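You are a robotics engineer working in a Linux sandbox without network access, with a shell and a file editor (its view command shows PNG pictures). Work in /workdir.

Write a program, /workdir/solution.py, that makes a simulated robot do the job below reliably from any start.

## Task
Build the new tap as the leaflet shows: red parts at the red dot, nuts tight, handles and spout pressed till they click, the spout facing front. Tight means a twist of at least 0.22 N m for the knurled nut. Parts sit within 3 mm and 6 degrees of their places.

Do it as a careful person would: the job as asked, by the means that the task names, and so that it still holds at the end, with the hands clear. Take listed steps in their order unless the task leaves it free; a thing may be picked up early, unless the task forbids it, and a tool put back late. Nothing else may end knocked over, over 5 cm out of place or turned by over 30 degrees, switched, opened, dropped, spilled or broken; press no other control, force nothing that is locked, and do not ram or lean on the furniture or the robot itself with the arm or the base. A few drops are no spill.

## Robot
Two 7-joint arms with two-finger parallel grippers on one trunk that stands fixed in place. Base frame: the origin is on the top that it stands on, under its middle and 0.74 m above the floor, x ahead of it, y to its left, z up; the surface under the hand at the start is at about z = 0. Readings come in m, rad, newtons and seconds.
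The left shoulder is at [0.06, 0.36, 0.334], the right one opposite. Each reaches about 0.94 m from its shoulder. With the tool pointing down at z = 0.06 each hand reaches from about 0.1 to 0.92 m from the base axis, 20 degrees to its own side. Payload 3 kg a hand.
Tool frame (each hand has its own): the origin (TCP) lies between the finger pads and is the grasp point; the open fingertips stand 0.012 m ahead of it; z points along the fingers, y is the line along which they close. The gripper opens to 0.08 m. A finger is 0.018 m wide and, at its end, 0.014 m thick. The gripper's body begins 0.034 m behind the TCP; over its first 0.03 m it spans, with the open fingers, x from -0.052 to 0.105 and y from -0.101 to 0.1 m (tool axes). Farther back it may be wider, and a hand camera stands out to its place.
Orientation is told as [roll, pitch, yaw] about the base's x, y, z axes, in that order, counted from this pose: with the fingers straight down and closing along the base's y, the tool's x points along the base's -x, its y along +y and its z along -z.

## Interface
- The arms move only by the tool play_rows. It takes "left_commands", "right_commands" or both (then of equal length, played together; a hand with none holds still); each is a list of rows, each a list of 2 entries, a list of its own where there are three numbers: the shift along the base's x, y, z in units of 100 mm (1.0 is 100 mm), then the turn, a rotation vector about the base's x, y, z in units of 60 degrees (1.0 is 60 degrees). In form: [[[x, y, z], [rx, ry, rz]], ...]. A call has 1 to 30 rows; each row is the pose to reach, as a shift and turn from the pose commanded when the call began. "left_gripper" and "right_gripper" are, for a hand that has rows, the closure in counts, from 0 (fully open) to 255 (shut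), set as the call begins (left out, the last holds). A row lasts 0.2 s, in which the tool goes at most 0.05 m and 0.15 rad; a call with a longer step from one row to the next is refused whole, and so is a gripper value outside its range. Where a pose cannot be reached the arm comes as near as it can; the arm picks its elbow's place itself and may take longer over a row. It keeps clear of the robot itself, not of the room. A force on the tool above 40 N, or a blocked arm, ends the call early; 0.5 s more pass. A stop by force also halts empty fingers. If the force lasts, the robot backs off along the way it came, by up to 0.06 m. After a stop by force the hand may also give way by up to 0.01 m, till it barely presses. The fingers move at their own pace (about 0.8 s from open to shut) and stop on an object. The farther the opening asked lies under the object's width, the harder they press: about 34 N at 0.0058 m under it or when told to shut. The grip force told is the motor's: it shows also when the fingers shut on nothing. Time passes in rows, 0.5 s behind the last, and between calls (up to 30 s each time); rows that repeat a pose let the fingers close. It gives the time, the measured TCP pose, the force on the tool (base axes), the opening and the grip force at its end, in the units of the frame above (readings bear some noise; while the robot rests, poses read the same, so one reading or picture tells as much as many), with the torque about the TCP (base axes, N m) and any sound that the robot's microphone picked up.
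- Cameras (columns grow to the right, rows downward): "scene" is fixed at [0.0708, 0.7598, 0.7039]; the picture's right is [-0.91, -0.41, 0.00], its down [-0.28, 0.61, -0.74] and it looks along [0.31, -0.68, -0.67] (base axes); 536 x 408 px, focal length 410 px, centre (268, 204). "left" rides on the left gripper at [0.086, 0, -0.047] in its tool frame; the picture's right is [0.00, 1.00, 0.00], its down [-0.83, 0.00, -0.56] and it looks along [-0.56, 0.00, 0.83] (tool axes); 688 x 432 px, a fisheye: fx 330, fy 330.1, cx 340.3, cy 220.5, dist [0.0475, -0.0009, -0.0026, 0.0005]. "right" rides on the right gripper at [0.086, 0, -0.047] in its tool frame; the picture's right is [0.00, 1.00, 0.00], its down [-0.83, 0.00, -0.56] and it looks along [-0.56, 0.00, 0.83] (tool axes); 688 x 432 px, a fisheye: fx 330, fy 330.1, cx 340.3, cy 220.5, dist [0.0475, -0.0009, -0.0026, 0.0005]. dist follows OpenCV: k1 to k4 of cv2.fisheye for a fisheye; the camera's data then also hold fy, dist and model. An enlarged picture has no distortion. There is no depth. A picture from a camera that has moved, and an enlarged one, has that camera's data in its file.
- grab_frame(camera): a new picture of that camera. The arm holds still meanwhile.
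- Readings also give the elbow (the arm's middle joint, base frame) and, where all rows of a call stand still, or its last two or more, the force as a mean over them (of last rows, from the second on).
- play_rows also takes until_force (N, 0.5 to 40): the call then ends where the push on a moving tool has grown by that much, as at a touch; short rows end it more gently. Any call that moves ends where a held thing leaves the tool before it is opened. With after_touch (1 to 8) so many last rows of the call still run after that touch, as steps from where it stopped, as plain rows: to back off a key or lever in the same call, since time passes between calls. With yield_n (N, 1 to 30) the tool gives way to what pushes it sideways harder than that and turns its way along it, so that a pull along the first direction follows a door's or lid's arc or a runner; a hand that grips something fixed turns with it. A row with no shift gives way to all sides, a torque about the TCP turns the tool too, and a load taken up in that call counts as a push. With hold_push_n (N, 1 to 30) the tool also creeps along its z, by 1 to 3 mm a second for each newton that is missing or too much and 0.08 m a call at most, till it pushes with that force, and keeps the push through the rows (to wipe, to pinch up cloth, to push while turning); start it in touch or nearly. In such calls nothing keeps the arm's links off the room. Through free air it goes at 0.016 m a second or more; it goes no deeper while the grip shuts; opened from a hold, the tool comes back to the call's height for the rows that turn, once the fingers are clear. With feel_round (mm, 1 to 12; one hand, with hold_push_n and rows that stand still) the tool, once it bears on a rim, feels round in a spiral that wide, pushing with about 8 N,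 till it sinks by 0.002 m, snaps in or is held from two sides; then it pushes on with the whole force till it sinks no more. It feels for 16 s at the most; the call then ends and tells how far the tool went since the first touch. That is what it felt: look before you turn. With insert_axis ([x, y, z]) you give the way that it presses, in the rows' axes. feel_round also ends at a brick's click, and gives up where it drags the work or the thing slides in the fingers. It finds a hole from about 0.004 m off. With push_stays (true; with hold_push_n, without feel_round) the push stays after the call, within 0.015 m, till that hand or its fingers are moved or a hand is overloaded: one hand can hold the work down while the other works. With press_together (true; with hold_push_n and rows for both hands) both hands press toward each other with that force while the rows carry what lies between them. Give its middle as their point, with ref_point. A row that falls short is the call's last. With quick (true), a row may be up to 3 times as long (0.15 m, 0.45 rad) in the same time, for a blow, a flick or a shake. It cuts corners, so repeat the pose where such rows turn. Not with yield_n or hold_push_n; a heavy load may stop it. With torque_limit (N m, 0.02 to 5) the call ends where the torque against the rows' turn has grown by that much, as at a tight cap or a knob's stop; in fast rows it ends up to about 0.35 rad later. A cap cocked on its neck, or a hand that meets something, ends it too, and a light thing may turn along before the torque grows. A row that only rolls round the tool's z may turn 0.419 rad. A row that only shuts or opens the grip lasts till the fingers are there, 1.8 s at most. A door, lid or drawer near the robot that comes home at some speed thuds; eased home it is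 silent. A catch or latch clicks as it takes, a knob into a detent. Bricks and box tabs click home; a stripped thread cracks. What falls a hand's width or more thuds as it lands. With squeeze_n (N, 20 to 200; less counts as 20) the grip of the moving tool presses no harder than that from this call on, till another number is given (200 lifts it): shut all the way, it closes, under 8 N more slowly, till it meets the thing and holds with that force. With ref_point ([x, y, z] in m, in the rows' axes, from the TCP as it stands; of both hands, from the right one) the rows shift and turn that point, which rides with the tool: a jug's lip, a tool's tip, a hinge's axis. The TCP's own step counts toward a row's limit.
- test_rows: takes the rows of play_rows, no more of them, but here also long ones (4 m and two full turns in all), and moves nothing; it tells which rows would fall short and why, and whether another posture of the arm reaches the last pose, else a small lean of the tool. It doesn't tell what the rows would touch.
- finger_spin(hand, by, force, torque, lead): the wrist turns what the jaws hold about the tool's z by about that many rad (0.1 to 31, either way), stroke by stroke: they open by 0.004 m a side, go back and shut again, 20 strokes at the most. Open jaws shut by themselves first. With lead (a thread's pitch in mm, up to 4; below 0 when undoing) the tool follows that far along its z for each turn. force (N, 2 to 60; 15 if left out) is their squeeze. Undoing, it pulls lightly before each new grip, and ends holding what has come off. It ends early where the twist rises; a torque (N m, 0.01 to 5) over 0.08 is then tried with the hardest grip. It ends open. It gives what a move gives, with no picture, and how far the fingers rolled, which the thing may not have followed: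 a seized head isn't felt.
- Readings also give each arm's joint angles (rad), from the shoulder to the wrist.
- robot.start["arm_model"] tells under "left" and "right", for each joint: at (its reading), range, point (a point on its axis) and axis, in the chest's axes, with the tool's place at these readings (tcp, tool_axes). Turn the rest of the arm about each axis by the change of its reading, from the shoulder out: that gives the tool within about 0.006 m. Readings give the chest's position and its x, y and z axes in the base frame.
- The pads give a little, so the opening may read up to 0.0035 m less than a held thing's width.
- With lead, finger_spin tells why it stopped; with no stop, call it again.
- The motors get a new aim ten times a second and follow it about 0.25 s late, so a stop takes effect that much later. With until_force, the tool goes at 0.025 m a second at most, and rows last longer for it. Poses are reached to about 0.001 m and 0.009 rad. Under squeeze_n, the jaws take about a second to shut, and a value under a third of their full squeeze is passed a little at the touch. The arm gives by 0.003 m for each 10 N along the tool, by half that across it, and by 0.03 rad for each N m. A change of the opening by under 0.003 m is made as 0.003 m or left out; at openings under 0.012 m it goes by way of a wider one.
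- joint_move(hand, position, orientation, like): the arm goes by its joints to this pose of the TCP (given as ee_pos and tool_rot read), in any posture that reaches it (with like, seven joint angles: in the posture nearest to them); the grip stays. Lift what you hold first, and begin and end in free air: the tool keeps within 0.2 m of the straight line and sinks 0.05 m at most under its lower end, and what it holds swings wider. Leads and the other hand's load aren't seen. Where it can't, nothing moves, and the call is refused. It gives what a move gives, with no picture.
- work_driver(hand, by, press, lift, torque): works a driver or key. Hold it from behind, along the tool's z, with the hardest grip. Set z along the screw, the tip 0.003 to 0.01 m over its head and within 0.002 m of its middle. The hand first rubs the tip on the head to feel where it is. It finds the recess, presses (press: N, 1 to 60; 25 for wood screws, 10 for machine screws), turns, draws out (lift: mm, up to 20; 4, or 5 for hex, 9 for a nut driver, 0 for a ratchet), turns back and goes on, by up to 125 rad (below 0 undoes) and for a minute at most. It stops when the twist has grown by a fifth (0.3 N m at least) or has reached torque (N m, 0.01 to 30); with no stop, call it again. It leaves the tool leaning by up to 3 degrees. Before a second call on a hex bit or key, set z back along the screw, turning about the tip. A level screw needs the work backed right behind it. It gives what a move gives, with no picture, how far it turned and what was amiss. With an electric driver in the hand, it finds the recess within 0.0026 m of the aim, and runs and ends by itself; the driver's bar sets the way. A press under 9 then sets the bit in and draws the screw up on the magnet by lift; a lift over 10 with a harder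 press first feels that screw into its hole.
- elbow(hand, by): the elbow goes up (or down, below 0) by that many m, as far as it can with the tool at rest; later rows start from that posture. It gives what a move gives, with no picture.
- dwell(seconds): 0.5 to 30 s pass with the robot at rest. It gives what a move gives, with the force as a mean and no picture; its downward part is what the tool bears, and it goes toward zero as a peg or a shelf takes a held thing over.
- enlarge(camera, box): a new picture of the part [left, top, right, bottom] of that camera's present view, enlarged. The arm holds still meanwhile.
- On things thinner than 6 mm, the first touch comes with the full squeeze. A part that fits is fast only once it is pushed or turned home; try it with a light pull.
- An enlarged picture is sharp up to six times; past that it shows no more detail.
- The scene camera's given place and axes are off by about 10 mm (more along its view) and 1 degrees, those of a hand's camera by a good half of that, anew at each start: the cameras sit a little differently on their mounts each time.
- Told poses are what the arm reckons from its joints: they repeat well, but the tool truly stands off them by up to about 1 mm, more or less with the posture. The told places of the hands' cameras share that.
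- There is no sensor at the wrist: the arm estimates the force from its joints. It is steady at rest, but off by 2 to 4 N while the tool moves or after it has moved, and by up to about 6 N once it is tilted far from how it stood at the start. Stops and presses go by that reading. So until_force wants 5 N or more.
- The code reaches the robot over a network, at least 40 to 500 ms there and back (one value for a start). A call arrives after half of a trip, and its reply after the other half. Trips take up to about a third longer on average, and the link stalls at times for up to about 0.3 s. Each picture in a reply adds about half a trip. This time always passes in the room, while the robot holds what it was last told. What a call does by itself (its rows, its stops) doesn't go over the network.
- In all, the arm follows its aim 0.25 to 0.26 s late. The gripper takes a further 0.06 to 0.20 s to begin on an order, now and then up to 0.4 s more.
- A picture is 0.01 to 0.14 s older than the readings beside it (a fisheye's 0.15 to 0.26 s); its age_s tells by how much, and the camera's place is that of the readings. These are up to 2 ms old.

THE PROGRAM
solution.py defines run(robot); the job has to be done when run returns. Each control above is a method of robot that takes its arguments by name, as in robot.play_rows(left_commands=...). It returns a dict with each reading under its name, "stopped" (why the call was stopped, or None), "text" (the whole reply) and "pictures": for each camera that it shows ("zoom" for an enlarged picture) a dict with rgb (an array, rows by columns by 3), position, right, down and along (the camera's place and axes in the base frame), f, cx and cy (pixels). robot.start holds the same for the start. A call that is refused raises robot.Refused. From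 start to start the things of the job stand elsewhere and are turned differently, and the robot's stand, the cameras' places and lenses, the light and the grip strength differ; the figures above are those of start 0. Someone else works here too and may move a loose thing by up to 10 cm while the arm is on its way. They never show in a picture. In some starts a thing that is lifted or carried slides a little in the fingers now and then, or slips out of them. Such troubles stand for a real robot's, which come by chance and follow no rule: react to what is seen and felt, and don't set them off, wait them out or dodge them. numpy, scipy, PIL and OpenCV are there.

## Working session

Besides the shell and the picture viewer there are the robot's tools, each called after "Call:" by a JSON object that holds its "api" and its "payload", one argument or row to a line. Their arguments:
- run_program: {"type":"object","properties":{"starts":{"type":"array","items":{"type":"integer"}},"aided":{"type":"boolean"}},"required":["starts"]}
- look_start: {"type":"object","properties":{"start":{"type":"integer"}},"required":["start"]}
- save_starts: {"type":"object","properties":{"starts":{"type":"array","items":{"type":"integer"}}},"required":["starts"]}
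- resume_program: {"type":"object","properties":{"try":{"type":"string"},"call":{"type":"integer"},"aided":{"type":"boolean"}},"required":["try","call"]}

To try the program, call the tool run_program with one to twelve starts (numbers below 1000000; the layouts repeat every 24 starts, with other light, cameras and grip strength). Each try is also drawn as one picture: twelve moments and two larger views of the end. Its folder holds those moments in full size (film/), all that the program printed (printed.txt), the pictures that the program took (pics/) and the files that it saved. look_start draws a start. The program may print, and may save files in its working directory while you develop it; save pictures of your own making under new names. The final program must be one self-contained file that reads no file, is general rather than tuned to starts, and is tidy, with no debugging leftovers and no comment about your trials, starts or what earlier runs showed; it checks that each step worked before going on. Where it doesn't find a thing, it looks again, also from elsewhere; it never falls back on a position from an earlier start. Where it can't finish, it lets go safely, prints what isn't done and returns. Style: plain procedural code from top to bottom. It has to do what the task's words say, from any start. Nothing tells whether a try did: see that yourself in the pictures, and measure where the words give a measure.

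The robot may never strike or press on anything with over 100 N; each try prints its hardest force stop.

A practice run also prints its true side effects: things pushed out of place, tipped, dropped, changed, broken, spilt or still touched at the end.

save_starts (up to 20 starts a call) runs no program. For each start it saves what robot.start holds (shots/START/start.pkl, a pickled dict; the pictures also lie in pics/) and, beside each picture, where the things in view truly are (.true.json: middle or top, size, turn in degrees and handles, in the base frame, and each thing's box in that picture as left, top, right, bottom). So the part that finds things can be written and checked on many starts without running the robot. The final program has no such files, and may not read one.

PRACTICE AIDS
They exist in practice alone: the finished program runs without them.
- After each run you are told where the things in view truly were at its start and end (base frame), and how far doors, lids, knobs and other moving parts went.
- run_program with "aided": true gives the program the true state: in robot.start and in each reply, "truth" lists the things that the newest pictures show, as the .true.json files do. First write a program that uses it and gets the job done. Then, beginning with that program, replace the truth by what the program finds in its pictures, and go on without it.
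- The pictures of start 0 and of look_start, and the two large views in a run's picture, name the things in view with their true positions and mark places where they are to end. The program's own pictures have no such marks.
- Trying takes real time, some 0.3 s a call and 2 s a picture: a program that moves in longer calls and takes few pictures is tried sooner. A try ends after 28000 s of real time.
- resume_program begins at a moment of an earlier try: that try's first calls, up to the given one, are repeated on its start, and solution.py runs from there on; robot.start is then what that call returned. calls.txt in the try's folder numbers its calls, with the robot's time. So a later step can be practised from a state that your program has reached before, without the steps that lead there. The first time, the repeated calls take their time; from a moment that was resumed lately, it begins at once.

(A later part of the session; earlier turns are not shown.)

```bash
cd /workdir && cat src/h_plan.py src/i_survey.py
```

```text
# ---------------------------------------------------------------------------------------------
# Planning: which hand takes a part, how, and where it can put it
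# ---------------------------------------------------------------------------------------------

YAWS = np.arange(24) * np.pi / 12
HOVER = 0.075
SPOUT_GRIP = 0.123
STROKE = 0.85


def plan_descent(w, hand, poses, solids, tool, rise, spin=0.0):
    """Of these (p, R, cost), the tool pose best reached straight down from `rise` above it."""
    poses = [(p, R, cost) for p, R, cost in poses
             if not any(h == hand and np.linalg.norm(p - a) < 0.015 and np.abs(R - b).max() < 0.3
                        for h, a, b in w["unreachable"])]
    if not poses:
        return None
    places, turns, costs = (np.array(column) for column in zip(*poses))
    balls = np.stack([placed(tool, places + share * rise * UP, turns) for share in (0, 0.3, 0.6)])
    gaps = clearance(balls, solids[1:]).min(0)
    costs = costs + 3 * ramp(gaps, np.clip(gaps.max(), 0.002, 0.016), 0.0) ** 2
    costs[(gaps < 0.0005) | (clearance(balls[0], solids[:1]) < 0.002)] = np.inf
    best = None
    for i in np.argsort(costs):
        if costs[i] >= (best["cost"] - 0.1 if best else np.inf):
            break
        q, cost = best_posture(w, hand, places[i], turns[i], solids, tool, 0.0, spin)
        if q is None or (best and costs[i] + cost >= best["cost"]):
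            continue
        way = follow(w["arms"][hand], q, places[i] + rise * UP, turns[i])
        if way is not None and posture_gap(w, hand, way, solids, tool).min() > 0:
            cost += costs[i] + 0.5 * awkwardness(w["arms"][hand], way[-1])
            if not best or cost < best["cost"]:
                best = {"hand": hand, "p": places[i], "R": turns[i], "hover": way[-1], "rise": rise, "cost": cost}
    return best


def grip_width(thing):
    return 0.0175 if thing["kind"] == "spout" else measure(thing, "width")


def grip_point(thing):
    if thing["kind"] == "spout":
        return thing["foot"] + thing["axes"] @ [0.004, 0, SPOUT_GRIP]
    return thing["foot"] + thing["axes"][:, 2] * measure(thing, "grip")


def grasps(thing, leans):
    """Tool poses that take a thing, each with a cost."""
    if thing["kind"] == "spout":
        yaw = np.arctan2(thing["axes"][1, 0], thing["axes"][0, 0])
        return [(grip_point(thing), tool_rotation(yaw + turn, lean), cost + 2 * abs(lean + 0.1))
                for turn, cost in ((0, 0), (np.pi, 3)) for lean in leans]
    return [(grip_point(thing), tool_rotation(yaw, lean), 2 * abs(lean)) for yaw in YAWS for lean in leans]


def plan_grasp(w, hand, thing, poses):
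    solids = room(w, [] if thing["kind"] == "spout" else [thing])
    return plan_descent(w, hand, poses, solids, hand_balls(grip_width(thing) + 0.016), HOVER)


def hold_of(thing, p, R):
    """Foot and axes of a thing in the frame of the tool."""
    return R.T @ (thing["foot"] - p), R.T @ thing["axes"]


def tool_for(hold, foot, axes):
    R = axes @ hold[1].T
    return foot - R @ hold[0], R


def seat_of(w, kind, socket):
    """Foot and axes of a part that is fitted; the spout's x axis then points to the front."""
    height = 0.066 if kind == "spout" else SHAPES[kind]["seat"] / 1000
    return on_tap(w["dots"], *SOCKETS[socket], height), tap_axes(w["dots"]) @ about(2, np.pi)


def entry_height(kind):
    """Height of what a part's foot has to pass over to get to its seat."""
    return {"valve": 0.086, "rod": 0.088, "spout": 0.088}.get(kind, 0.124)


def plan_fitting(w, hand, thing, hold, socket):
    foot, axes = seat_of(w, thing["kind"], socket)
    turns = [0.0] if thing["kind"] == "spout" else YAWS
    poses = [tool_for(hold, foot, about(2, turn) @ axes) + (0.0,) for turn in turns]
    rise = entry_height(thing["kind"]) + 0.02 - foot[2]
    valves = [t for t in w["things"] if t["state"] == "fitted" and t["socket"] == socket]
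    return plan_descent(w, hand, poses, room(w, [thing] + valves), hand_balls(grip_width(thing) + 0.01), rise)


def plan_direct(w, thing, socket):
    """The best grasp by a hand that can go on to fit the part."""
    if thing["kind"] == "spout":
        choices = [[pose] for pose in grasps(thing, (0.0, -0.2, -0.4, 0.2, 0.4))]
    else:
        choices = [grasps(thing, [lean]) for lean in ((0.0, 0.3, -0.3) if thing["kind"] == "rod" else (0.0,))]
    best = None
    for hand in HANDS:
        for poses in choices:
            grasp = plan_grasp(w, hand, thing, poses)
            fitting = grasp and plan_fitting(w, hand, thing, hold_of(thing, grasp["p"], grasp["R"]), socket)
            if fitting:
                grasp["cost"] += fitting["cost"] + 0.4 * (hand != w["working"])
                if not best or grasp["cost"] < best["cost"]:
                    best = grasp
    return best


def free_spots(w, thing):
    """Roomy places on the table in front of the robot, the roomiest first."""
    spots = np.array(ball_grid(np.arange(0.16, 0.5, 0.03), np.arange(-0.54, 0.55, 0.03), [0.02], 0.0))
    solids = room(w, [thing])[1:] + mast() + [s for hand in HANDS for s in pedestal(w["arms"][hand])]
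    gaps = clearance(spots[:, None], solids) * on_table(w, spots[:, :3], 0.12)
    near_base = np.min([np.hypot(*(spots[:, :2] - w["arms"][hand]["shoulder"][:2]).T) for hand in HANDS], 0)
    worth = np.minimum(gaps, 0.09) - 0.3 * ramp(near_base, 0.33, 0.1) - 0.04 * np.abs(spots[:, 1])
    chosen = []
    for spot in spots[np.argsort(-worth)][:, :3]:
        if len(chosen) < 8 and all(np.linalg.norm(spot - other) > 0.08 for other in chosen):
            chosen.append(spot)
    return [at_height(spot, 0.0) for spot in chosen]


def plan_setting_down(w, hand, thing, hold, socket=None):
    """Where to stand a held part; with a socket, at a spot from which it can be fitted."""
    for spot in free_spots(w, thing):
        poses = [tool_for(hold, spot, about(2, turn)) + (0.0,) for turn in YAWS]
        plan = plan_descent(w, hand, poses, room(w, [thing]), hand_balls(grip_width(thing) + 0.016), HOVER)
        if plan:
            before = dict(thing)
            thing.update(foot=spot, axes=np.eye(3))
            onward = socket is None or plan_direct(w, thing, socket)
            thing.update(before)
            if onward:
                return plan
    return None


def plan_pick(w, thing, socket):
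    """A direct grasp if there is a good one, else any grasp that brings the part to a better spot."""
    direct = plan_direct(w, thing, socket)
    if (direct and direct["cost"] < 3.5) or thing["kind"] in ("rod", "spout"):
        return direct
    others = [plan_grasp(w, hand, thing, grasps(thing, (0.0, 0.2, -0.2, 0.4, -0.4, 0.6, 0.8))) for hand in HANDS]
    for grasp in sorted(filter(None, others), key=lambda g: g["cost"]):
        better = not direct or grasp["cost"] + 2 < direct["cost"]
        if better and plan_setting_down(w, grasp["hand"], thing, hold_of(thing, grasp["p"], grasp["R"]), socket):
            return dict(grasp, move_first=True)
    return direct


def plan_tightening(w, socket):
    """A hand and posture that can turn a nut to and fro with the fingers clear of the hub."""
    foot, axes = seat_of(w, "nut", socket)
    front = np.arctan2(axes[1, 0], axes[0, 0])
    poses = [(foot + UP * SHAPES["nut"]["grip"] / 1000, tool_rotation(front + side * np.pi / 2), 0.0) for side in (1, -1)]
    there = [t for t in w["things"] if t["state"] == "fitted" and t["socket"] == socket]
    plans = [plan_descent(w, hand, poses, room(w, there), hand_balls(0.043), 0.05, STROKE + 0.1) for hand in HANDS]
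    return min(filter(None, plans), key=lambda plan: plan["cost"] + 0.7 * (plan["hand"] != w["working"]), default=None)


# ---------------------------------------------------------------------------------------------
# Looking round
# ---------------------------------------------------------------------------------------------

def carried_balls(w, hand):
    """The hand and what it holds, in the tool frame."""
    balls = hand_balls(opening(w, hand))
    held = [t for t in w["things"] if t["state"] == "held" and t["hand"] == hand]
    return np.concatenate([balls] + [placed(part_balls(t), *t["hold"]) for t in held])


def move_arm(robot, w, hand, goal):
    """Takes an arm to a posture; where no way is clear, it rises a little and tries again."""
    for _ in range(3):
        if travel(robot, w, hand, goal, room(w), carried_balls(w, hand)):
            return True
        if "held thing left" in w["reading"]["text"]:
            return False
        shift(robot, w, hand, 0.04 * UP)
    return False


def park(robot, w, hand):
    return np.abs(joints(w, hand) - PARKED).max() < 0.3 or move_arm(robot, w, hand, PARKED)


def go_to(robot, w, hand, goal):
    w["working"] = hand
    return park(robot, w, OTHER[hand]) and move_arm(robot, w, hand, goal)


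def view_from(robot, w, hands, poses, point, reach):
    """A picture of a point from the most comfortable of these tool poses, or None."""
    options = [best_posture(w, hand, p, R, room(w), hand_balls(0.08), 0.012) + (hand,)
               for hand in hands for p, R in poses]
    q, _, hand = min(options, key=lambda option: option[1] + 0.5 * (option[2] != w["working"]))
    if q is None or not go_to(robot, w, hand, q):
        return None
    return photograph(robot, w, hand, point, reach)


def aimed_at(point, distance, yaw, lean):
    """The tool pose whose camera looks straight at a point."""
    R = tool_rotation(yaw, lean)
    return point - R @ (CAMERA_PLACE + distance * CAMERA_AXES[:, 2]), R


def overview(robot, w, hand, places):
    """Wide pictures of the table, one from high over each place."""
    R = tool_rotation(0.0, 0.4)
    views = [view_from(robot, w, [hand], [(at_height(place, 0.55) - R @ CAMERA_PLACE, R)], at_height(place, 0.0), 0.4)
             for place in places]
    return [view for view in views if view]


def calibrate_camera(robot, w, hand, views):
    """Looks at the dots from several sides and fits how the camera truly sits on its mount."""
    side = 1 if hand == "left" else -1
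    between = w["dots"].mean(0)
    sightings = [s for view in views for s in sight_dots(view, w["dots"])]
    for yaw, lean in ((0, 0), (1.5, 0), (1.5, 0.9), (3, 0), (0, 0.9), (-1.5, 0.9), (-1.5, 0)):
        poses = [aimed_at(between, 0.27 + extra, turn - side * yaw, lean + 2 * extra)
                 if lean else (between + (0.16 + extra) * UP, tool_rotation(turn - side * yaw, tilt))
                 for turn in (0, 0.3, -0.3) for extra, tilt in ((0.0, 0.0), (0.04, 0.35), (0.04, -0.2))]
        for first in (0, 1, 2):
            view = view_from(robot, w, [hand], poses[first::3], between, 0.1)
            if view:
                sightings += sight_dots(view, w["dots"])
                break
    if len(sightings) < 8:
        return False
    w["mounts"][hand], dots, misfit = calibrate(sightings, w["dots"])
    log(w, "calibrated", hand, len(sightings), np.round(dots[:, :2].ravel() * 1000, 1), round(misfit * 1000, 2))
    w["dots"] = dots if hand == HANDS[0] else (w["dots"] + dots) / 2
    for view in views:
        remount(view, w["mounts"][hand])
    return misfit < 0.0015


def rest_in_block(w):
    """Puts the rod and the spout that are still in the block where the block now is."""
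    block = w["block"]
    for thing in w["things"]:
        if thing.get("in_block"):
            thing.update(spout_in(block) if thing["kind"] == "spout" else
                         {"foot": block["foot"] + block["axes"] @ [ROD_HOLE, 0, HOLE_FLOOR], "axes": block["axes"]})
            thing["state"] = "loose"


def take_stock(w, views):
    """Finds what is still missing in these pictures. True once nothing is."""
    w["leaflet"] = w["leaflet"] or find_leaflet(w, views)
    if w["block"] is None:
        w["block"] = find_block(w, views)
        if w["block"] is not None:
            rest_in_block(w)
    missing = [t for t in w["things"] if t["state"] == "missing" and not t.get("in_block")]
    found = find_parts(w, views, missing, np.zeros(3), 2.0) if missing else []
    return len(found) == len(missing) and w["leaflet"] is not None and w["block"] is not None


def survey(robot, w):
    """Finds the dots, calibrates both cameras and finds the things. True if the job can begin."""
    views = []
    for hand, side in zip(HANDS, (1, -1)):
        own = overview(robot, w, hand, [(0.3, side * y) for y in (-0.12, 0.42, 0.16)])
        for place in ((0.3, 0.0), (0.4, 0.25), (0.4, -0.25), (0.3, -0.35)):
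            w["dots"] = find_dots(own) if w["dots"] is None else w["dots"]
            if w["dots"] is None:
                own += overview(robot, w, hand, [place])
        if w["dots"] is None or not calibrate_camera(robot, w, hand, own):
            return False
        views += own
    if not take_stock(w, views):
        for hand, side in (("right", -1), ("left", 1)):
            views += overview(robot, w, hand, [(0.2, side * 0.1), (0.42, side * 0.2), (0.42, side * 0.5)])
        take_stock(w, views)
    w["surveyed"] = w["leaflet"] is not None and w["block"] is not None
    log(w, "survey", errors(w))
    return w["surveyed"]


def search(robot, w, thing):
    """Looks for a missing thing: near where it was last, then over the whole table."""
    if thing.get("in_block"):
        w["block"], last = None, w["block"]
    views = []
    for yaws in (YAWS[::3], YAWS[::3] + 0.4):
        centre = at_height(thing["foot"], 0.0) if "foot" in thing else w["dots"].mean(0)
        poses = [aimed_at(centre, 0.34 + 0.06 * len(views), yaw, lean) for yaw in yaws for lean in (0.3, 0.6, 0.9)]
        views += filter(None, [view_from(robot, w, HANDS, poses, centre, 0.17 + 0.1 * len(views))])
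        if views and take_stock(w, views):
            return
    for hand, side in zip(HANDS, (1, -1)):
        views += overview(robot, w, hand, [(0.3, side * 0.1), (0.3, side * 0.45), (0.42, side * 0.25)])
    take_stock(w, views)
    if w["block"] is None:
        w["block"] = last
```

```bash
cd /workdir && cat src/j_job.py work/z_dev.py work/dev.py work/ed.py work/mk.sh
```

```text
# ---------------------------------------------------------------------------------------------
# Handling
# ---------------------------------------------------------------------------------------------

def close_view(robot, w, hand, thing, reach):
    """A picture of a thing, with whatever stands in front of it masked out."""
    view = photograph(robot, w, hand, middle(thing), reach)
    if thing["kind"] in ("rod", "spout"):
        return mask_out(view, [])
    points = placed(part_balls(thing), thing["foot"], thing["axes"])[:, None]
    sight = (points + (np.append(view["eye"], 0) - points) * np.linspace(0.02, 1, 40)[:, None]).reshape(-1, 4)
    sight[:, 3] = 0
    others = room(w, [thing] + stack_under(w, thing))[3:] + mast() + [s for h in HANDS for s in pedestal(w["arms"][h])]
    return mask_out(view, [s for s in others if thing["state"] == "loose" and clearance(sight, [s]) < 0])


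def stack_under(w, thing):
    return [t for t in w["things"] if t["state"] == "fitted" and t["socket"] == thing.get("socket")]


def look_closely(robot, w, hand, thing):
    """Measures a loose thing from just above it. False if it is no longer there."""
    if thing.get("in_block"):
        view = mask_out(photograph(robot, w, hand, middle(w["block"]), 0.11), [])
        block = fit_on_table([view], w["block"], 0.01, 0.05)
        log(w, "block", round(block["score"], 2), errors(w, block), view=view, thing=block)
        if block["score"] < 0.25:
            return False
        w["block"] = block
        rest_in_block(w)
        pivot = thing["foot"] + 0.011 * thing["axes"][:, 2]
        view = close_view(robot, w, hand, thing, 0.05 if thing["kind"] == "rod" else 0.1)
        sway = np.array([0.07, 0.07, 0]) if thing["kind"] == "rod" else np.array([0.03, 0, 0.25])
        seen = fit([view], thing, [0, 0, 0, *sway], [0.01] * 6, 0.0007, block["axes"], pivot)
        seen = fit([view], seen, [0, 0, 0, *(0.01 * (sway > 0))], [0.0025] * 6, 0.0003, block["axes"], pivot)
    else:
        view = close_view(robot, w, hand, thing, 0.045)
        seen = fit_on_table([view], thing, 0.012)
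    log(w, "close", round(seen["score"], 2), errors(w, seen), view=view, thing=seen)
    if seen["score"] < 0.22:
        return False
    thing.update(seen)
    return True


def holds(w, hand, thing):
    return abs(opening(w, hand) - grip_width(thing)) < 0.0045


def held_pose(w, thing):
    """The held thing where the tool now has it."""
    p, R = tool_pose(w, thing["hand"])
    return dict(thing, foot=p + R @ thing["hold"][0], axes=R @ thing["hold"][1])


def lose(robot, w, hand, thing):
    """Gives a thing up as missing and gets the hand clear."""
    if thing["state"] == "held":
        thing.update(held_pose(w, thing))
    log(w, "LOST", errors(w, thing))
    thing["state"] = "missing"
    set_fingers(robot, w, hand, max(opening(w, hand), grip_width(thing)) + 0.012)
    if w["aim"][hand][0][2] < 0.2:
        shift(robot, w, hand, 0.06 * UP)


def pick_up(robot, w, thing, plan):
    """Takes a loose thing and lifts it. True if the hand then holds it."""
    hand, before = plan["hand"], grip_point(thing)
    if not go_to(robot, w, hand, plan["hover"]):
        w["unreachable"].append((hand, plan["p"], plan["R"]))
        return False
    set_fingers(robot, w, hand, grip_width(thing) + 0.016)
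    if not look_closely(robot, w, hand, thing):
        thing["state"] = "missing"
        return False
    p, R = grip_point(thing), plan["R"]
    if np.linalg.norm(p - before) > 0.007:
        return False
    if thing["kind"] == "spout":
        R = min((pose[1] for pose in grasps(thing, [np.arcsin(R[2, 0])])), key=lambda r: np.abs(r - R).max())
    if not (glide(robot, w, hand, p + 0.045 * UP, R) and glide(robot, w, hand, p, step=0.005, until_force=7)):
        log(w, "descent failed", text=True)
        if "out of reach" in w["reading"]["text"]:
            w["unreachable"].append((hand, plan["p"], plan["R"]))
        glide(robot, w, hand, p + HOVER * UP, R)
        return False
    set_fingers(robot, w, hand, 0.0)
    if not holds(w, hand, thing):
        lose(robot, w, hand, thing)
        return False
    foot, axes = hold_of(thing, *tool_pose(w, hand))
    aside = hold_of(dict(thing, foot=p), *tool_pose(w, hand))[0][1]
    thing.update(state="held", hand=hand, hold=(foot - [0, aside, 0], axes))
    log(w, "gripped", opening(w, hand), w["reading"][hand + "_gripper_force"], "off", np.round((tool_pose(w, hand)[0] - p) * 1000, 1), inhand=thing)
    if thing.get("in_block") and not draw_from_block(robot, w, hand, thing):
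        return False
    shift(robot, w, hand, HOVER * UP)
    log(w, "lifted", opening(w, hand), inhand=thing)
    if not holds(w, hand, thing):
        lose(robot, w, hand, thing)
    return thing["state"] == "held"


def draw_from_block(robot, w, hand, thing):
    """Sets the rod or the spout upright in its hole and draws it out, leaving the block behind."""
    now = held_pose(w, thing)
    pivot = now["foot"] + 0.011 * now["axes"][:, 2]
    p, R = tool_for(thing["hold"], pivot - 0.011 * UP, turn_onto(now["axes"][:, 2], UP) @ now["axes"])
    for rock in (0.0, 0.02, -0.02):
        tilt = Rotation.from_rotvec(rock * w["block"]["axes"][:, 1]).as_matrix()
        glide(robot, w, hand, pivot + tilt @ (p - pivot), tilt @ R, step=0.003)
        shift(robot, w, hand, 0.03 * UP, step=0.004, until_force=8)
        if not holds(w, hand, thing):
            lose(robot, w, hand, thing)
            return False
        view = mask_out(photograph(robot, w, hand, middle(w["block"]), 0.11), thing_solids(held_pose(w, thing)))
        block = fit_on_table([view], w["block"], 0.004, 0.03)
        log(w, "drawn", round(block["score"], 2), errors(w, block), view=view, thing=block, inhand=thing)
        if block["score"] > 0.25:
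            thing["in_block"] = False
            return True
        shift(robot, w, hand, -0.03 * UP, step=0.004, until_force=8)
    lose(robot, w, hand, thing)
    return False


def let_go(robot, w, hand, thing, rise):
    set_fingers(robot, w, hand, opening(w, hand) + 0.01)
    shift(robot, w, hand, rise * UP)


def set_down(robot, w, thing, socket=None):
    """Stands a held part on a free spot of the table."""
    hand = thing["hand"]
    plan = plan_setting_down(w, hand, thing, thing["hold"], socket) or plan_setting_down(w, hand, thing, thing["hold"])
    if plan and go_to(robot, w, hand, plan["hover"]) and holds(w, hand, thing):
        glide(robot, w, hand, plan["p"] + 0.012 * UP)
        glide(robot, w, hand, plan["p"] - 0.004 * UP, step=0.002, until_force=5)
    if not plan or not holds(w, hand, thing):
        return lose(robot, w, hand, thing)
    thing.update(foot=at_height(held_pose(w, thing)["foot"], 0.0), axes=np.eye(3), state="loose")
    let_go(robot, w, hand, thing, HOVER)
    log(w, "set down", errors(w, thing))


def tap_shift(w, view, socket):
    """How far off the arm's reckoning has the tap in this posture, by the nearest dot in view."""
    order = (1, 0) if socket == "blue" else (0, 1)
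    for i in order:
        for dot in dots_near(view, ("red", "blue")[i], w["dots"][i], 0.015, 0.0002):
            return dot - w["dots"][i]
    return np.zeros(3)


def height_left(w, thing, socket):
    return held_pose(w, thing)["foot"][2] - seat_of(w, thing["kind"], socket)[0][2]


def push(robot, w, hand, force, seconds, **options):
    play(robot, w, hand, [w["aim"][hand]] * int(seconds / 0.2), hold_push_n=force, **options)
    w["aim"][hand] = tool_pose(w, hand)


def lower_in(robot, w, thing, socket):
    """Lowers a held part to its seat, feeling for the hole where it lands on a rim."""
    hand = thing["hand"]
    for attempt in range(3):
        shift(robot, w, hand, -(height_left(w, thing, socket) + 0.004) * UP, step=0.003, until_force=6)
        log(w, "lowered", round(height_left(w, thing, socket) * 1000, 1), inhand=thing, force=hand)
        if not holds(w, hand, thing) or height_left(w, thing, socket) < 0.002:
            break
        if attempt < 2:
            push(robot, w, hand, 10, 1, feel_round=3, insert_axis=[0, 0, -1])
            log(w, "felt", round(height_left(w, thing, socket) * 1000, 1), inhand=thing, force=hand, text=True)
    return holds(w, hand, thing) and height_left(w, thing, socket) < 0.002


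def press_home(robot, w, thing, socket):
    """Presses a held handle or spout down till it clicks."""
    hand = thing["hand"]
    w["clicked"] = False
    shift(robot, w, hand, -height_left(w, thing, socket) * UP, step=0.002, until_force=6)
    log(w, "touched", round(height_left(w, thing, socket) * 1000, 1), inhand=thing, force=hand)
    for force in (18, 28, 28):
        push(robot, w, hand, force, 1, feel_round=2, insert_axis=[0, 0, -1])
        log(w, "pressed", force, round(height_left(w, thing, socket) * 1000, 1), inhand=thing, force=hand, text=True)
        if w["clicked"] or not holds(w, hand, thing):
            break
    return w["clicked"]


def put_in(robot, w, thing, socket):
    """Carries a held part to the tap and fits it. True if it then sits in its place."""
    hand = thing["hand"]
    plan = plan_fitting(w, hand, thing, thing["hold"], socket)
    arrived = plan and go_to(robot, w, hand, plan["hover"])
    if not holds(w, hand, thing):
        lose(robot, w, hand, thing)
        return False
    if not arrived:
        set_down(robot, w, thing, socket)
        return False
    foot, axes = seat_of(w, thing["kind"], socket)
    view = photograph(robot, w, hand, foot + 0.04 * UP, 0.12)
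    correction = tap_shift(w, view, socket)
    log(w, "over", np.round(correction * 1000, 1), view=view, thing=held_pose(w, thing), inhand=thing)
    glide(robot, w, hand, plan["p"] + correction + (plan["rise"] - 0.014) * UP, step=0.005)
    log(w, "aligned", np.round((tool_pose(w, hand)[0] - w["aim"][hand][0]) * 1000, 1), inhand=thing)
    seated = (press_home if thing["kind"] in ("handle", "spout") else lower_in)(robot, w, thing, socket)
    if not seated and holds(w, hand, thing):
        glide(robot, w, hand, plan["p"] + plan["rise"] * UP, step=0.01)
        set_down(robot, w, thing, socket)
        return False
    thing.update(state="fitted", socket=socket, foot=foot, axes=axes)
    let_go(robot, w, hand, thing, HOVER)
    view = close_view(robot, w, hand, thing, 0.07)
    seen = fit([view], dict(thing, foot=foot + tap_shift(w, view, socket)), [0, 0, 0.02, 0, 0, 0], [0.0004] * 6, 0.0007)
    log(w, "FITTED", thing["kind"], round(seen["score"], 2), round((seen["foot"][2] - foot[2]) * 1000, 1), errors(w, thing), view=view, thing=seen)
    return True


def fit_part(robot, w, kind, socket):
    """Fetches and fits one part, looking for it anew whenever it isn't where it was."""
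    for _ in range(10):
        spare = [t for t in w["things"] if t["kind"] == kind and t["colour"] in (None, socket) and t["state"] != "fitted"]
        thing = min(spare, key=lambda t: t["state"] != "loose")
        if thing["state"] == "missing":
            search(robot, w, thing)
            continue
        plan = plan_pick(w, thing, socket)
        log(w, "PLAN", kind, socket, plan and (plan["hand"], round(plan["cost"], 1), plan.get("move_first"), np.round(plan["hover"], 1)))
        if plan is None:
            thing["state"] = "missing"
        elif pick_up(robot, w, thing, plan):
            if plan.get("move_first"):
                set_down(robot, w, thing, socket)
            elif put_in(robot, w, thing, socket):
                return True
    return False


def twist(w, hand):
    return w["reading"][hand + "_torque"][2]


def tighten(robot, w, socket):
    """Turns a nut down stroke by stroke, then on till it holds a firm twist."""
    plan = plan_tightening(w, socket)
    if plan is None or not go_to(robot, w, plan["hand"], plan["hover"]):
        return False
    hand, R = plan["hand"], plan["R"]
    set_fingers(robot, w, hand, 0.044)
    p = plan["p"] + tap_shift(w, photograph(robot, w, hand, plan["p"] - 0.03 * UP, 0.1), socket)
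    glide(robot, w, hand, p, step=0.005, until_force=7)
    idle = []
    for stroke in range(25):
        level = p - min(0.0003 * stroke, 0.0035) * UP
        glide(robot, w, hand, level, about(2, STROKE) @ R)
        set_fingers(robot, w, hand, 0.0)
        free = glide(robot, w, hand, level - 0.0004 * UP, about(2, -STROKE) @ R, torque_limit=0.3)
        log(w, "stroke", stroke, free, twist(w, hand), opening(w, hand), nut=socket, quiet=free)
        if not free:
            break
        idle.append(twist(w, hand))
        set_fingers(robot, w, hand, 0.044)
    rises = []
    for _ in range(16):
        play(robot, w, hand, [(w["aim"][hand][0], about(2, -0.04) @ w["aim"][hand][1])] * 3)
        rises.append(twist(w, hand) - np.median(idle))
        if len(rises) > 1 and np.mean(rises[-2:]) > 0.38:
            break
    set_fingers(robot, w, hand, 0.044)
    log(w, "TIGHT", np.round(idle, 2), np.round(rises, 2), twist(w, hand), nut=socket)
    shift(robot, w, hand, HOVER * UP)
    for thing in w["things"]:
        if thing["kind"] == "nut" and thing.get("socket") == socket:
            thing["foot"] = at_height(thing["foot"], 0.078)
    return np.mean(rises[-2:]) > 0.28


# ---------------------------------------------------------------------------------------------
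# The job
# ---------------------------------------------------------------------------------------------

STEPS = [(kind, side) for kind in ("valve", "nut", "shroud", "handle") for side in ("red", "blue")]
STEPS += [("rod", "rod"), ("spout", "spout")]


def new_world(start):
    things = [{"kind": kind, "colour": colour, "state": "missing"} for kind, colour in ROUND_PARTS]
    things += [{"kind": kind, "colour": None, "state": "missing", "in_block": True} for kind in ("rod", "spout")]
    w = {"reading": start, "arms": read_arm_models(start), "lenses": start["pictures"], "white": {},
         "mounts": {hand: np.zeros(6) for hand in HANDS}, "dots": None, "block": None, "leaflet": None,
         "things": things, "surveyed": False, "working": HANDS[0], "unreachable": [], "clicked": False}
    w["aim"] = {hand: tool_pose(w, hand) for hand in HANDS}
    return w


def run(robot):
    w = new_world(robot.start)
    left_to_do = list(STEPS)
    if survey(robot, w):
        for kind, socket in STEPS:
            if not fit_part(robot, w, kind, socket) or (kind == "nut" and not tighten(robot, w, socket)):
                break
            left_to_do.pop(0)
    for hand in HANDS:
        park(robot, w, hand)
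    print("Not done: " + ", ".join(map(" ".join, left_to_do)) if left_to_do else "The tap is built.")


import pickle as _pk, time as _time
np.set_printoptions(precision=3, suppress=True, linewidth=250)
_NAMES = {"valve": "valve", "nut": "nut", "shroud": "shroud", "handle": "handle", "rod": "rod", "spout": "spout", "block": "block"}
_DEV = {"views": [], "n": 0, "w": None, "states": {}}

def _truth(w, thing):
    c = [t for t in w["reading"].get("truth", []) if thing["kind"] in t["name"] and (thing.get("colour") or "") in t["name"]]
    return min(c, key=lambda t: np.linalg.norm(t["centre"] - middle(thing))) if c else None

def errors(w, thing=None):
    if thing is None:
        return " ".join("%s:%s" % (t["kind"][:2], "MISSING" if t["state"] == "missing" else "%.2f" % t.get("score", 0)) for t in w["things"])
    t = _truth(w, thing)
    if t is None:
        return "notruth"
    if thing["kind"] == "spout":
        c = thing["foot"] + thing["axes"] @ [0.0405, 0, 0.0795]
    else:
        c = middle(thing)
    tilt = np.degrees(np.arccos(np.clip(thing["axes"][2, 2], -1, 1)))
    s = "err%s" % np.round((np.array(t["centre"]) - c) * 1000, 1)
    if t["tilt"] or tilt > 0.5:
        s += " tilt%s/%.1f" % (t["tilt"], tilt)
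    if thing["kind"] in ("spout", "block"):
        s += " yaw%s/%.1f" % (t["yaw"] - 90 * (thing["kind"] == "spout"), np.degrees(np.arctan2(thing["axes"][1, 0], thing["axes"][0, 0])))
    return s

def log(w, *a, view=None, thing=None, inhand=None, force=None, text=False, nut=None, quiet=False):
    if quiet:
        return
    r = w["reading"]
    a = list(a)
    if inhand is not None and inhand["state"] == "held":
        a.append("hand:" + errors(w, held_pose(w, inhand)))
    if force:
        a.append("F%s" % r[force + "_ft_force"])
    if nut:
        t = _truth(w, dict(kind="nut", foot=seat_of(w, "nut", nut)[0], axes=np.eye(3)))
        a.append(t and (t["yaw"], t["foot_top_z"]))
    if text:
        a += [l[:160] for l in r["text"].split("\n") if not l.startswith(("left_", "right_", "time_s", "chest", "left joints", "right joints", "truth"))]
    if view is not None:
        v = {k: x for k, x in view.items() if k in ("hand", "tool", "opening", "lens", "told")}
        v["rgb"] = np.round(view["rgb"] * w["white"][view["hand"]]).astype(np.uint8)
        v["jpg"] = cv2.imencode(".png", v.pop("rgb"))[1]
        if "free" in view:
            v["freepng"] = cv2.imencode(".png", view["free"].astype(np.uint8))[1]
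        v.update(tag=a[0], thing=thing and dict(thing), truth=r.get("truth"), t=r["time_s"])
        _DEV["views"].append(v)
        a.append("#%d" % (len(_DEV["views"]) - 1))
    _DEV["log"].write(" ".join(map(str, ["%.0f" % r["time_s"]] + a)) + "\n")
    _DEV["log"].flush()

_photograph = photograph
def photograph(robot, w, hand, point, reach):
    view = _photograph(robot, w, hand, point, reach)
    _DEV["w"] = w
    if reach > 0.15:
        log(w, "wide", view=view)
    return view

_take_reading = take_reading
def take_reading(w, hand, reply, p, R):
    ok = _take_reading(w, hand, reply, p, R)
    if "limit" in (reply["stopped"] or "") or "left the tool" in reply["text"] or "out of reach" in reply["text"] or "blocked" in reply["text"] or ("heard" in reply["text"] and "snap" not in reply["text"]):
        log(w, "!!", hand, np.array(reply[hand + "_ee_pos"]), text=True)
    return ok

_run = run
def run(robot):
    _DEV["log"] = open("log.txt", "w")
    try:
        _run(robot)
    finally:
        w = _DEV["w"]
        _pk.dump({"views": _DEV["views"], "white": w["white"], "mounts": w["mounts"], "w": {k: w[k] for k in ("dots", "block", "leaflet", "things", "arms")}}, open("data.pkl", "wb"))
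import glob,pickle,sys,json,time,numpy as np,cv2
np.set_printoptions(precision=4,suppress=True,linewidth=200)
for _f in sorted(glob.glob('/workdir/src/[a-y]_*.py')): exec(compile(open(_f).read(),_f,'exec'))
sys.path.insert(0,'/workdir/work')
from mont import mont
LAY={int(k):v for k,v in json.load(open('/workdir/work/layouts.json')).items()}
def load(path):
    d=pickle.load(open(path,'rb'))
    for k in d:
        if isinstance(d[k],list):
            for v in d[k]:
                if isinstance(v,dict) and 'rgb' in v:
                    v['rgb']=v['rgb'].astype(np.float32)/d['white'][v['hand']]; remount(v,d['mounts'][v['hand']])
    return d
def bgr(rgb,k=1.2): return np.ascontiguousarray(np.clip(rgb[...,::-1]*k,0,255).astype(np.uint8))
A=read_arm_models(pickle.load(open('/workdir/shots/3/start.pkl','rb')))
NM={'red valve':('valve','red'),'blue valve':('valve','blue'),'knurled nut':('nut',None),'chrome shroud':('shroud',None),'red tap handle':('handle','red'),'blue tap handle':('handle','blue')}
def draw(im,v,t,col=(0,255,0),k=1,o=(0,0),r=0):
    e,_=looks(t,v)
    for u in (project(v,t['foot']+e[:,:3]@t['axes'].T)-o+0.5)*k-0.5: cv2.circle(im,(int(u[0]*8),int(u[1]*8)),r*8+4,col,-1,cv2.LINE_AA,3)
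def crop(v,t,reach=0.04,size=400,over=True):
    c=middle(t); u=project(v,c); h=reach*v['lens'][0,0]/((c-v['eye'])@v['axes'][:,2]); k=size/(2*h); o=u-h
    im=cv2.warpAffine(bgr(v['rgb']),np.array([[k,0,k*(0.5-o[0])-0.5],[0,k,k*(0.5-o[1])-0.5]]),(size,size),flags=cv2.INTER_CUBIC)
    if over: draw(im,v,t,k=k,o=o)
    return im
def sub(f,a,b,n=1):
    f=f if '/' in f else [g for g in __import__('glob').glob('/workdir/src/'+f+'_*.py')][0]
    s=open(f).read(); assert a in s,(f,a); open(f,'w').write(s.replace(a,b) if n==0 else s.replace(a,b,n))
def redef(f,name,text):
    import re,glob
    f=glob.glob('/workdir/src/'+f+'_*.py')[0]; s=open(f).read()
    m=re.search(r'^def '+name+r'\(.*?(?=^\S|\Z)',s[:],re.S|re.M); assert m,name
    a=m.start(); m2=re.search(r'^\S',s[a+1:].split('\n',1)[1],re.M)
    b=len(s) if not m2 else a+1+len(s[a+1:].split('\n',1)[0])+1+m2.start()
    text=text.strip('\n')
    open(f,'w').write(s[:a]+(text+('\n\n\n' if b<len(s) else '\n') if text else '')+s[b:])
cd /workdir && cat src/[a-y]_*.py work/z_dev.py > solution.py && python3 -m pyflakes solution.py 2>/dev/null | head; python3 -c "import ast;ast.parse(open('/workdir/solution.py').read())"; wc -l solution.py
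```

Call:
{"api": "run_program", "payload": {
  "starts": [0,1,2],
  "aided": true
}}

```text
start 0: the program ran to its end; ended at 875 s after 405 calls; force stops 0; side effects: none; picture: runs/019_start0/film.png
truly, at the start (base frame, m): red valve middle [0.208, 0.14, 0.03], turned 165.0 degrees; chrome shroud middle [0.395, 0.25, 0.018], turned -153.0 degrees; blue valve middle [0.237, 0.192, 0.03], turned -108.0 degrees; chrome shroud middle [0.209, 0.422, 0.018], turned -114.0 degrees; lift rod middle [0.382, -0.057, 0.046], turned -110.0 degrees; knurled nut middle [0.37, 0.353, 0.008], turned -95.0 degrees; red tap handle middle [0.252, -0.16, 0.016], turned -104.0 degrees; knurled nut middle [0.381, 0.422, 0.008], turned 7.0 degrees; blue tap handle middle [0.156, -0.009, 0.016], turned -76.0 degrees; curved spout middle [0.336, -0.178, 0.083], turned -20.0 degrees; leaflet middle [0.598, 0.098, 0.133], turned -88.0 degrees; parts block middle [0.364, -0.102, 0.014], turned -110.0 degrees
truly, at the end (base frame, m): red valve middle [0.312, 0.214, 0.094], turned -136.0 degrees; chrome shroud middle [0.312, 0.214, 0.082], turned -94.0 degrees; blue valve middle [0.31, 0.113, 0.094], turned -109.0 degrees; chrome shroud middle [0.31, 0.112, 0.082], turned -177.0 degrees; lift rod middle [0.332, 0.165, 0.104], turned 144.0 degrees; knurled nut middle [0.31, 0.113, 0.086], turned -78.0 degrees; red tap handle middle [0.312, 0.214, 0.124], turned -135.0 degrees; knurled nut middle [0.312, 0.215, 0.086], turned 65.0 degrees; blue tap handle middle [0.31, 0.113, 0.124], turned -48.0 degrees; curved spout middle [0.104, 0.054, 0.012], turned -25.0 degrees
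Not done: spout spout

start 1: the program ran to its end; ended at 346 s after 200 calls; force stops 0; side effects: none; picture: runs/019_start1/film.png
truly, at the start (base frame, m): red valve middle [0.204, -0.167, 0.03], turned 123.0 degrees; chrome shroud middle [0.349, 0.264, 0.018], turned -109.0 degrees; blue valve middle [0.16, 0.164, 0.03], turned -172.0 degrees; chrome shroud middle [0.493, 0.089, 0.018], turned 95.0 degrees; lift rod middle [0.445, -0.32, 0.046], turned -111.0 degrees; knurled nut middle [0.267, 0.035, 0.008], turned -89.0 degrees; red tap handle middle [0.294, -0.43, 0.016], turned -77.0 degrees; knurled nut middle [0.196, 0.232, 0.008], turned 42.0 degrees; blue tap handle middle [0.28, -0.334, 0.016], turned 118.0 degrees; curved spout middle [0.396, -0.439, 0.083], turned -21.0 degrees; leaflet middle [0.665, -0.235, 0.133], turned -84.0 degrees; parts block middle [0.426, -0.364, 0.014], turned -111.0 degrees
truly, at the end (base frame, m): red valve middle [0.322, -0.08, 0.094], turned 157.0 degrees; chrome shroud middle [0.349, 0.264, 0.018], turned -109.0 degrees; blue valve middle [0.329, -0.182, 0.094], turned 133.0 degrees; chrome shroud middle [0.493, 0.089, 0.018], turned 95.0 degrees; lift rod middle [0.445, -0.32, 0.046], turned -111.0 degrees; knurled nut middle [0.322, -0.08, 0.086], turned -1.0 degrees; red tap handle middle [0.294, -0.43, 0.016], turned -77.0 degrees; knurled nut middle [0.329, -0.182, 0.09], turned -133.0 degrees; blue tap handle middle [0.28, -0.334, 0.016], turned 118.0 degrees; curved spout middle [0.396, -0.439, 0.083], turned -21.0 degrees
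  return _methods._mean(a, axis=axis, dtype=dtype,
  ret = ret.dtype.type(ret / rcount)
Not done: nut blue, shroud red, shroud blue, handle red, handle blue, rod rod, spout spout

start 2: the program ran to its end; ended at 329 s after 176 calls; force stops 0; side effects: none; picture: runs/019_start2/film.png
truly, at the start (base frame, m): red valve middle [0.33, 0.381, 0.03], turned -83.0 degrees; chrome shroud middle [0.188, -0.084, 0.018], turned 68.0 degrees; blue valve middle [0.527, 0.278, 0.03], turned -95.0 degrees; chrome shroud middle [0.175, 0.128, 0.018], turned 120.0 degrees; lift rod middle [0.394, -0.184, 0.046], turned -126.0 degrees; knurled nut middle [0.358, 0.125, 0.008], turned 0.0 degrees; red tap handle middle [0.149, -0.247, 0.016], turned -69.0 degrees; knurled nut middle [0.189, 0.28, 0.008], turned -129.0 degrees; blue tap handle middle [0.366, -0.061, 0.016], turned -119.0 degrees; curved spout middle [0.318, -0.288, 0.083], turned -35.0 degrees; leaflet middle [0.585, 0.001, 0.133], turned -91.0 degrees; parts block middle [0.364, -0.222, 0.014], turned -125.0 degrees
truly, at the end (base frame, m): red valve middle [0.277, 0.044, 0.094], turned -102.0 degrees; chrome shroud middle [0.188, -0.084, 0.018], turned 68.0 degrees; blue valve middle [0.269, -0.058, 0.094], turned -129.0 degrees; chrome shroud middle [0.175, 0.128, 0.018], turned 120.0 degrees; lift rod middle [0.394, -0.184, 0.046], turned -126.0 degrees; knurled nut middle [0.277, 0.044, 0.086], turned -6.0 degrees; red tap handle middle [0.149, -0.247, 0.016], turned -69.0 degrees; knurled nut middle [0.189, 0.28, 0.008], turned -129.0 degrees; blue tap handle middle [0.366, -0.061, 0.016], turned -119.0 degrees; curved spout middle [0.318, -0.288, 0.083], turned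 -35.0 degrees
Not done: nut red, nut blue, shroud red, shroud blue, handle red, handle blue, rod rod, spout spout
```

```bash
cd /workdir && grep -v wide runs/019_start0/log.txt | cut -c1-330
```

```text
40 calibrated left 18 [269.8 215.6 267.8 113.5] 0.13
92 calibrated right 13 [269.7 215.7 267.7 113.7] 0.11
92 survey va:0.38 va:0.32 nu:0.70 nu:0.69 sh:0.46 sh:0.39 ha:0.59 ha:0.50 ro:0.00 sp:0.00
92 PLAN valve red ('right', np.float64(0.5), None, array([ 1.5,  0.3, -0.2,  2.3,  0.1,  0.5,  0.4]))
107 close 0.51 err[ 0.4 -0.3  0. ] #6
114 gripped 0.0132 33.5 off [ 0.3 -0.3  0.2] hand:err[0.1 0.  0. ]
115 lifted 0.0132 hand:err[ 0.2 -0.8 -0.3]
120 over [-0.5 -0.3  0. ] hand:err[-0.  0.  0.] #7
123 aligned [ 0.3 -0.8  0.3] hand:err[ 0.4 -0.5 -0.3]
126 lowered 0.1 hand:err[-0.  -0.6 -0.1] F[2.1, -1.7, 1.1]
129 FITTED valve 0.29 -0.8 err[ 0.3 -0.6  0. ] #8
129 PLAN valve blue ('right', np.float64(0.1), None, array([ 1.3,  0.4, -0.1,  2.1,  0.1,  0.6,  1.2]))
138 close 0.5 err[-0.1 -0.6  0. ] #9
144 gripped 0.013 34.3 off [ 0.8 -0.3  0. ] hand:err[-0.1 -0.3  0. ]
146 lifted 0.013 hand:err[ 0.8 -0.  -0.1]
151 over [-0.2  0.2  0. ] hand:err[-0.5 -0.6  0.2] #10
154 aligned [-0.1  0.7 -0.3] hand:err[0.5 0.2 0.3]
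156 lowered 20.0 hand:err[ 0.4 -0.3  0. ] F[1.0, -1.6, -1.5]
159 felt -0.1 hand:err[ 0.6 -0.1  0.1] F[0.0, -1.1, 1.0] the right tool went since the first touch: [-0.0002, -0.0004, -0.0197] stopped in row 5 (right hand): it sank and bears again, or is held from two sides; the commanded pose is now the measured one
161 lowered -0.1 hand:err[ 0.5 -0.4  0.1] F[0.5, -1.6, 1.1]
164 FITTED valve 0.32 -0.4 err[0.3 0.  0. ] #11
164 PLAN nut red ('left', np.float64(0.6), True, array([-0.4, -0. ,  0.2,  2.8,  0.1,  0.5,  0.2]))
176 close 0.5 err[ 0.1 -0.1  0.5] #12
183 gripped 0.035 33.9 off [-0.1 -0.1 -0.2] hand:err[ 0.1 -0.1  0.5]
185 lifted 0.035 hand:err[-0.4 -0.8  0. ]
200 set down err[-0.4 -0.1  0.5]
200 PLAN nut red ('right', np.float64(0.8), None, array([ 0.3,  0.2,  0. ,  2.6, -0. ,  0.4,  0.1]))
213 close 0.51 err[ 0.2 -0.7  0.5] #13
219 gripped 0.035 34.2 off [-0.4 -0.5  0.3] hand:err[ 0.  -0.3  0.5]
222 lifted 0.035 hand:err[0.3 0.1 0.4]
228 over [-0.3 -0.   0. ] hand:err[-0.4 -0.5  0.4] #14
230 aligned [ 0.4  0.4 -0.4] hand:err[ 0.2  0.  -0.1]
235 lowered 0.0 hand:err[ 0.1  0.5 -0. ] F[2.5, 2.1, -0.5]
238 FITTED nut 0.35 -0.4 err[0.3 0.4 0. ] #15
371 stroke 11 False 0.02 0.035 (76.0, [0.078, 0.093])
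388 TIGHT [ 0.11  0.03  0.01 -0.02  0.03  0.02  0.07 -0.01 -0.01  0.18  0.03] [-0.07 -0.12 -0.01  0.01  0.11  0.08  0.3   0.17  0.53  0.4 ] 0.01 (65.0, [0.078, 0.093])
390 PLAN nut blue ('right', np.float64(0.4), None, array([ 1.2,  1.1, -0. ,  1. ,  0. ,  1.1, -0.7]))
394 close 0.55 err[ 0.1 -0.1  0.5] #16
402 gripped 0.0348 34.1 off [ 0.5 -0.  -0.2] hand:err[-0.4 -0.2  0.5]
403 lifted 0.0348 hand:err[-0.1 -0.6  0.3]
410 over [-0.2  0.1  0. ] hand:err[-0.1  0.5 -0.1] #17
413 aligned [0.6 0.2 0.3] hand:err[-0.  -0.3  0.2]
417 lowered -0.1 hand:err[ 0.6 -0.   0.1] F[1.1, 0.5, -0.4]
420 FITTED nut 0.42 -0.8 err[0.3 0.  0. ] #18
551 stroke 11 False -0.06 0.0345 (-78.0, [0.078, 0.093])
556 TIGHT [ 0.03  0.1   0.    0.07  0.05  0.08 -0.01  0.02 -0.02  0.04  0.  ] [0.28 0.49] 0.03 (-78.0, [0.078, 0.093])
557 PLAN shroud red ('right', np.float64(0.1), None, array([ 1. ,  0.7,  0. ,  1.6, -0. ,  0.8, -2. ]))
562 close 0.34 err[-0.8  0.1  0. ] #19
569 gripped 0.044 33.8 off [ 0.2  0.2 -0.1] hand:err[-0.8 -0.1  0. ]
571 lifted 0.044 hand:err[-1.2 -0.   0. ]
576 over [0.1 0.3 0. ] hand:err[-0.6 -1.  -0.5] #20
578 aligned [ 0.6  0.  -0. ] hand:err[-0.4 -0.9  0. ]
584 lowered -0.2 hand:err[-0.4 -1.1  0.2] F[0.9, -0.8, -0.2]
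587 FITTED shroud 0.38 -2.4 err[ 0.3 -0.6  0. ] #21
587 PLAN shroud blue ('left', np.float64(2.0), True, array([-0.6, -0.1,  0.3,  2.9, -0. ,  1.1, -0. ]))
604 close 0.35 err[0.5 0.2 0. ] #22
611 gripped 0.0435 33.6 off [ 0.4 -0.1 -0.2] hand:err[ 0.4 -0.6  0. ]
613 lifted 0.0435 hand:err[ 0.2 -0.2  0.2]
628 set down err[0.2 0.1 0. ]
628 PLAN shroud blue ('left', np.float64(0.4), None, array([ 0.9,  0.7,  0.1,  1.6, -0.1,  0.8, -2.1]))
633 close 0.29 err[-0.4  0.9  0. ] #23
640 gripped 0.0435 34.0 off [-0.3 -0.1  0.3] hand:err[-0.4 -0.   0. ]
642 lifted 0.0435 hand:err[-1.2  0.4 -0.2]
646 over [ 0.1 -0.3  0. ] hand:err[-0.3 -0.3  0.5] #24
648 aligned [-0.1  0.2 -0.1] hand:err[-0.8 -1.   0.1]
654 lowered -0.4 hand:err[-0.2 -0.8  0.4] F[0.8, -0.2, -1.1]
657 FITTED shroud 0.36 0.0 err[ 0.3 -1.   0. ] #25
657 PLAN handle red ('left', np.float64(2.8), None, array([ 1.3,  0.4, -0.1,  2.2,  0. ,  0.5,  0.4]))
663 close 0.38 err[0.2 0.3 0.5] #26
670 gripped 0.042 33.6 off [-0.3  0.1  0.4] hand:err[0.3 0.4 0.5]
671 lifted 0.042 hand:err[-0.9  0.9  0.3]
679 over [0.3 0.1 0. ] hand:err[-0.6  0.3  0.5] #27
682 aligned [0.  0.5 0.1] hand:err[-0.1 -0.1  0.4]
685 touched 0.7 hand:err[-0.1  0.6 -0.2] F[0.6, -0.9, -0.6]
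691 pressed 18 -0.4 hand:err[ 0.2 -0.1 -0.1] F[0.7, 0.8, 0.4] the left tool went since the first touch: [-0.0004, -0.0001, -0.0011] heard: snap stopped in row 5 (left hand): it sank and bears again, or is held from two sides; the commanded pose is now the measured one
694 FITTED handle 0.53 -0.8 err[ 0.3 -0.6 -0.5] #28
694 PLAN handle blue ('left', np.float64(0.3), None, array([ 1.4,  0.1, -0.1,  2.8,  0. ,  0.3,  0.5]))
700 close 0.4 err[ 0.  -0.1  0.5] #29
707 gripped 0.042 34.0 off [ 0.  -0.   0.2] hand:err[ 0.  -0.1  0.5]
708 lifted 0.042 hand:err[-0.8  0.1  0.1]
714 over [ 0.2 -0.1  0. ] hand:err[-0.8 -0.1 -0.3] #30
716 aligned [-0.5  0.3 -0.2] hand:err[-0.5 -0.2 -0.3]
719 touched 0.5 hand:err[ 0.  -0.1 -0. ] F[-0.9, 0.7, 0.7]
725 pressed 18 -0.5 hand:err[-0.1 -0.1 -0. ] F[-0.1, -0.4, -3.5] the left tool went since the first touch: [-0.0001, 0.0004, -0.001] heard: snap stopped in row 5 (left hand): it sank and bears again, or is held from two sides; the commanded pose is now the measured one
728 FITTED handle 0.53 -0.8 err[ 0.3  0.  -0.5] #31
728 PLAN rod rod ('left', np.float64(0.7), None, array([ 0.9,  0.2,  0. ,  2.3, -0. ,  0.6,  1.2]))
733 block 0.55 err[0.2 0.4 0. ] yaw-110.0/-110.4 #32
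733 close 0.29 err[-0.1  0.2  0.1] tilt3/3.7 #33
741 gripped 0.0127 33.9 off [0.3 0.7 0.1] hand:err[ 1.1 -1.4  0.1] tilt1/3.7
745 drawn 0.54 err[-0.4 -0.8  0. ] yaw-111.0/-111.1 hand:err[ 1.4 -1.3 -0.1] tilt3/0.1 #34
747 lifted 0.0127 hand:err[ 1.3 -1.1 -0.2] tilt3/0.2
754 over [ 0.1 -0.4  0. ] hand:err[-2.  -0.4  0.3] tilt3/0.2 #35
757 aligned [-0.2 -0.7 -0.1] hand:err[-1.7 -0.3  0.1] tilt3/0.2
760 lowered 4.3 hand:err[-1.5  0.8  0.7] tilt2/0.7 F[1.9, -1.1, 0.5]
778 felt 0.4 hand:err[-2.1 -1.6  3.6] tilt4/0.2 F[-5.1, -1.8, 8.7] the left tool went since the first touch: [0.0016, 0.0035, -0.0033]
779 lowered 0.4 hand:err[-2.3 -1.4  3.6] tilt4/0.3 F[-0.3, -0.3, -0.4]
782 FITTED rod 0.12 -1.2 err[1.3 1.6 4. ] tilt4/0.0 #36
782 PLAN spout spout ('left', np.float64(0.3), None, array([ 0.9,  0.2,  0.1,  2.2,  0.2,  0.6, -1.1]))
787 block 0.59 err[-1.  -0.8  0. ] yaw-111.0/-111.1 #37
787 close 0.39 err[ 0.4 -0.4  0.5] tilt4/4.0 yaw-111.0/-112.3 #38
794 gripped 0.0177 34.1 off [ 0.4  0.2 -0.1] hand:err[ 0.1 -0.2  0.5] tilt4/4.0 yaw-112.0/-112.3
798 drawn 0.66 err[-0.2 -0.8  0. ] yaw-111.0/-111.1 hand:err[ 0.2 -0.6  0.7] yaw-112.0/-112.2 #39
801 lifted 0.0177 hand:err[-0.2 -0.   0.7] yaw-112.0/-112.2
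818 set down err[-96.4  54.4 -67.5] tilt92/0.0 yaw-115.0/0.0
818 PLAN spout spout ('right', np.float64(1.1), None, array([ 1.3, -0.3,  0. ,  2.8,  0. ,  0.7,  1.3]))
831 close 0.03 err[-83.8  50.2 -67.5] tilt92/0.0 yaw-115.0/0.0 #40
838 PLAN spout spout None
846 PLAN spout spout ('right', np.float64(0.5), None, array([ 1.3, -0.3,  0. ,  2.8,  0. ,  0.7,  1.3]))
853 close 0.08 err[-60.3  65.4 -67.5] tilt92/0.0 yaw-115.0/0.0 #43
860 PLAN spout spout None
864 PLAN spout spout ('right', np.float64(0.5), None, array([ 1.3, -0.3,  0. ,  2.8,  0. ,  0.7,  1.4]))
868 close 0.1 err[-58.4  59.4 -67.5] tilt92/0.0 yaw-115.0/0.0 #47
```

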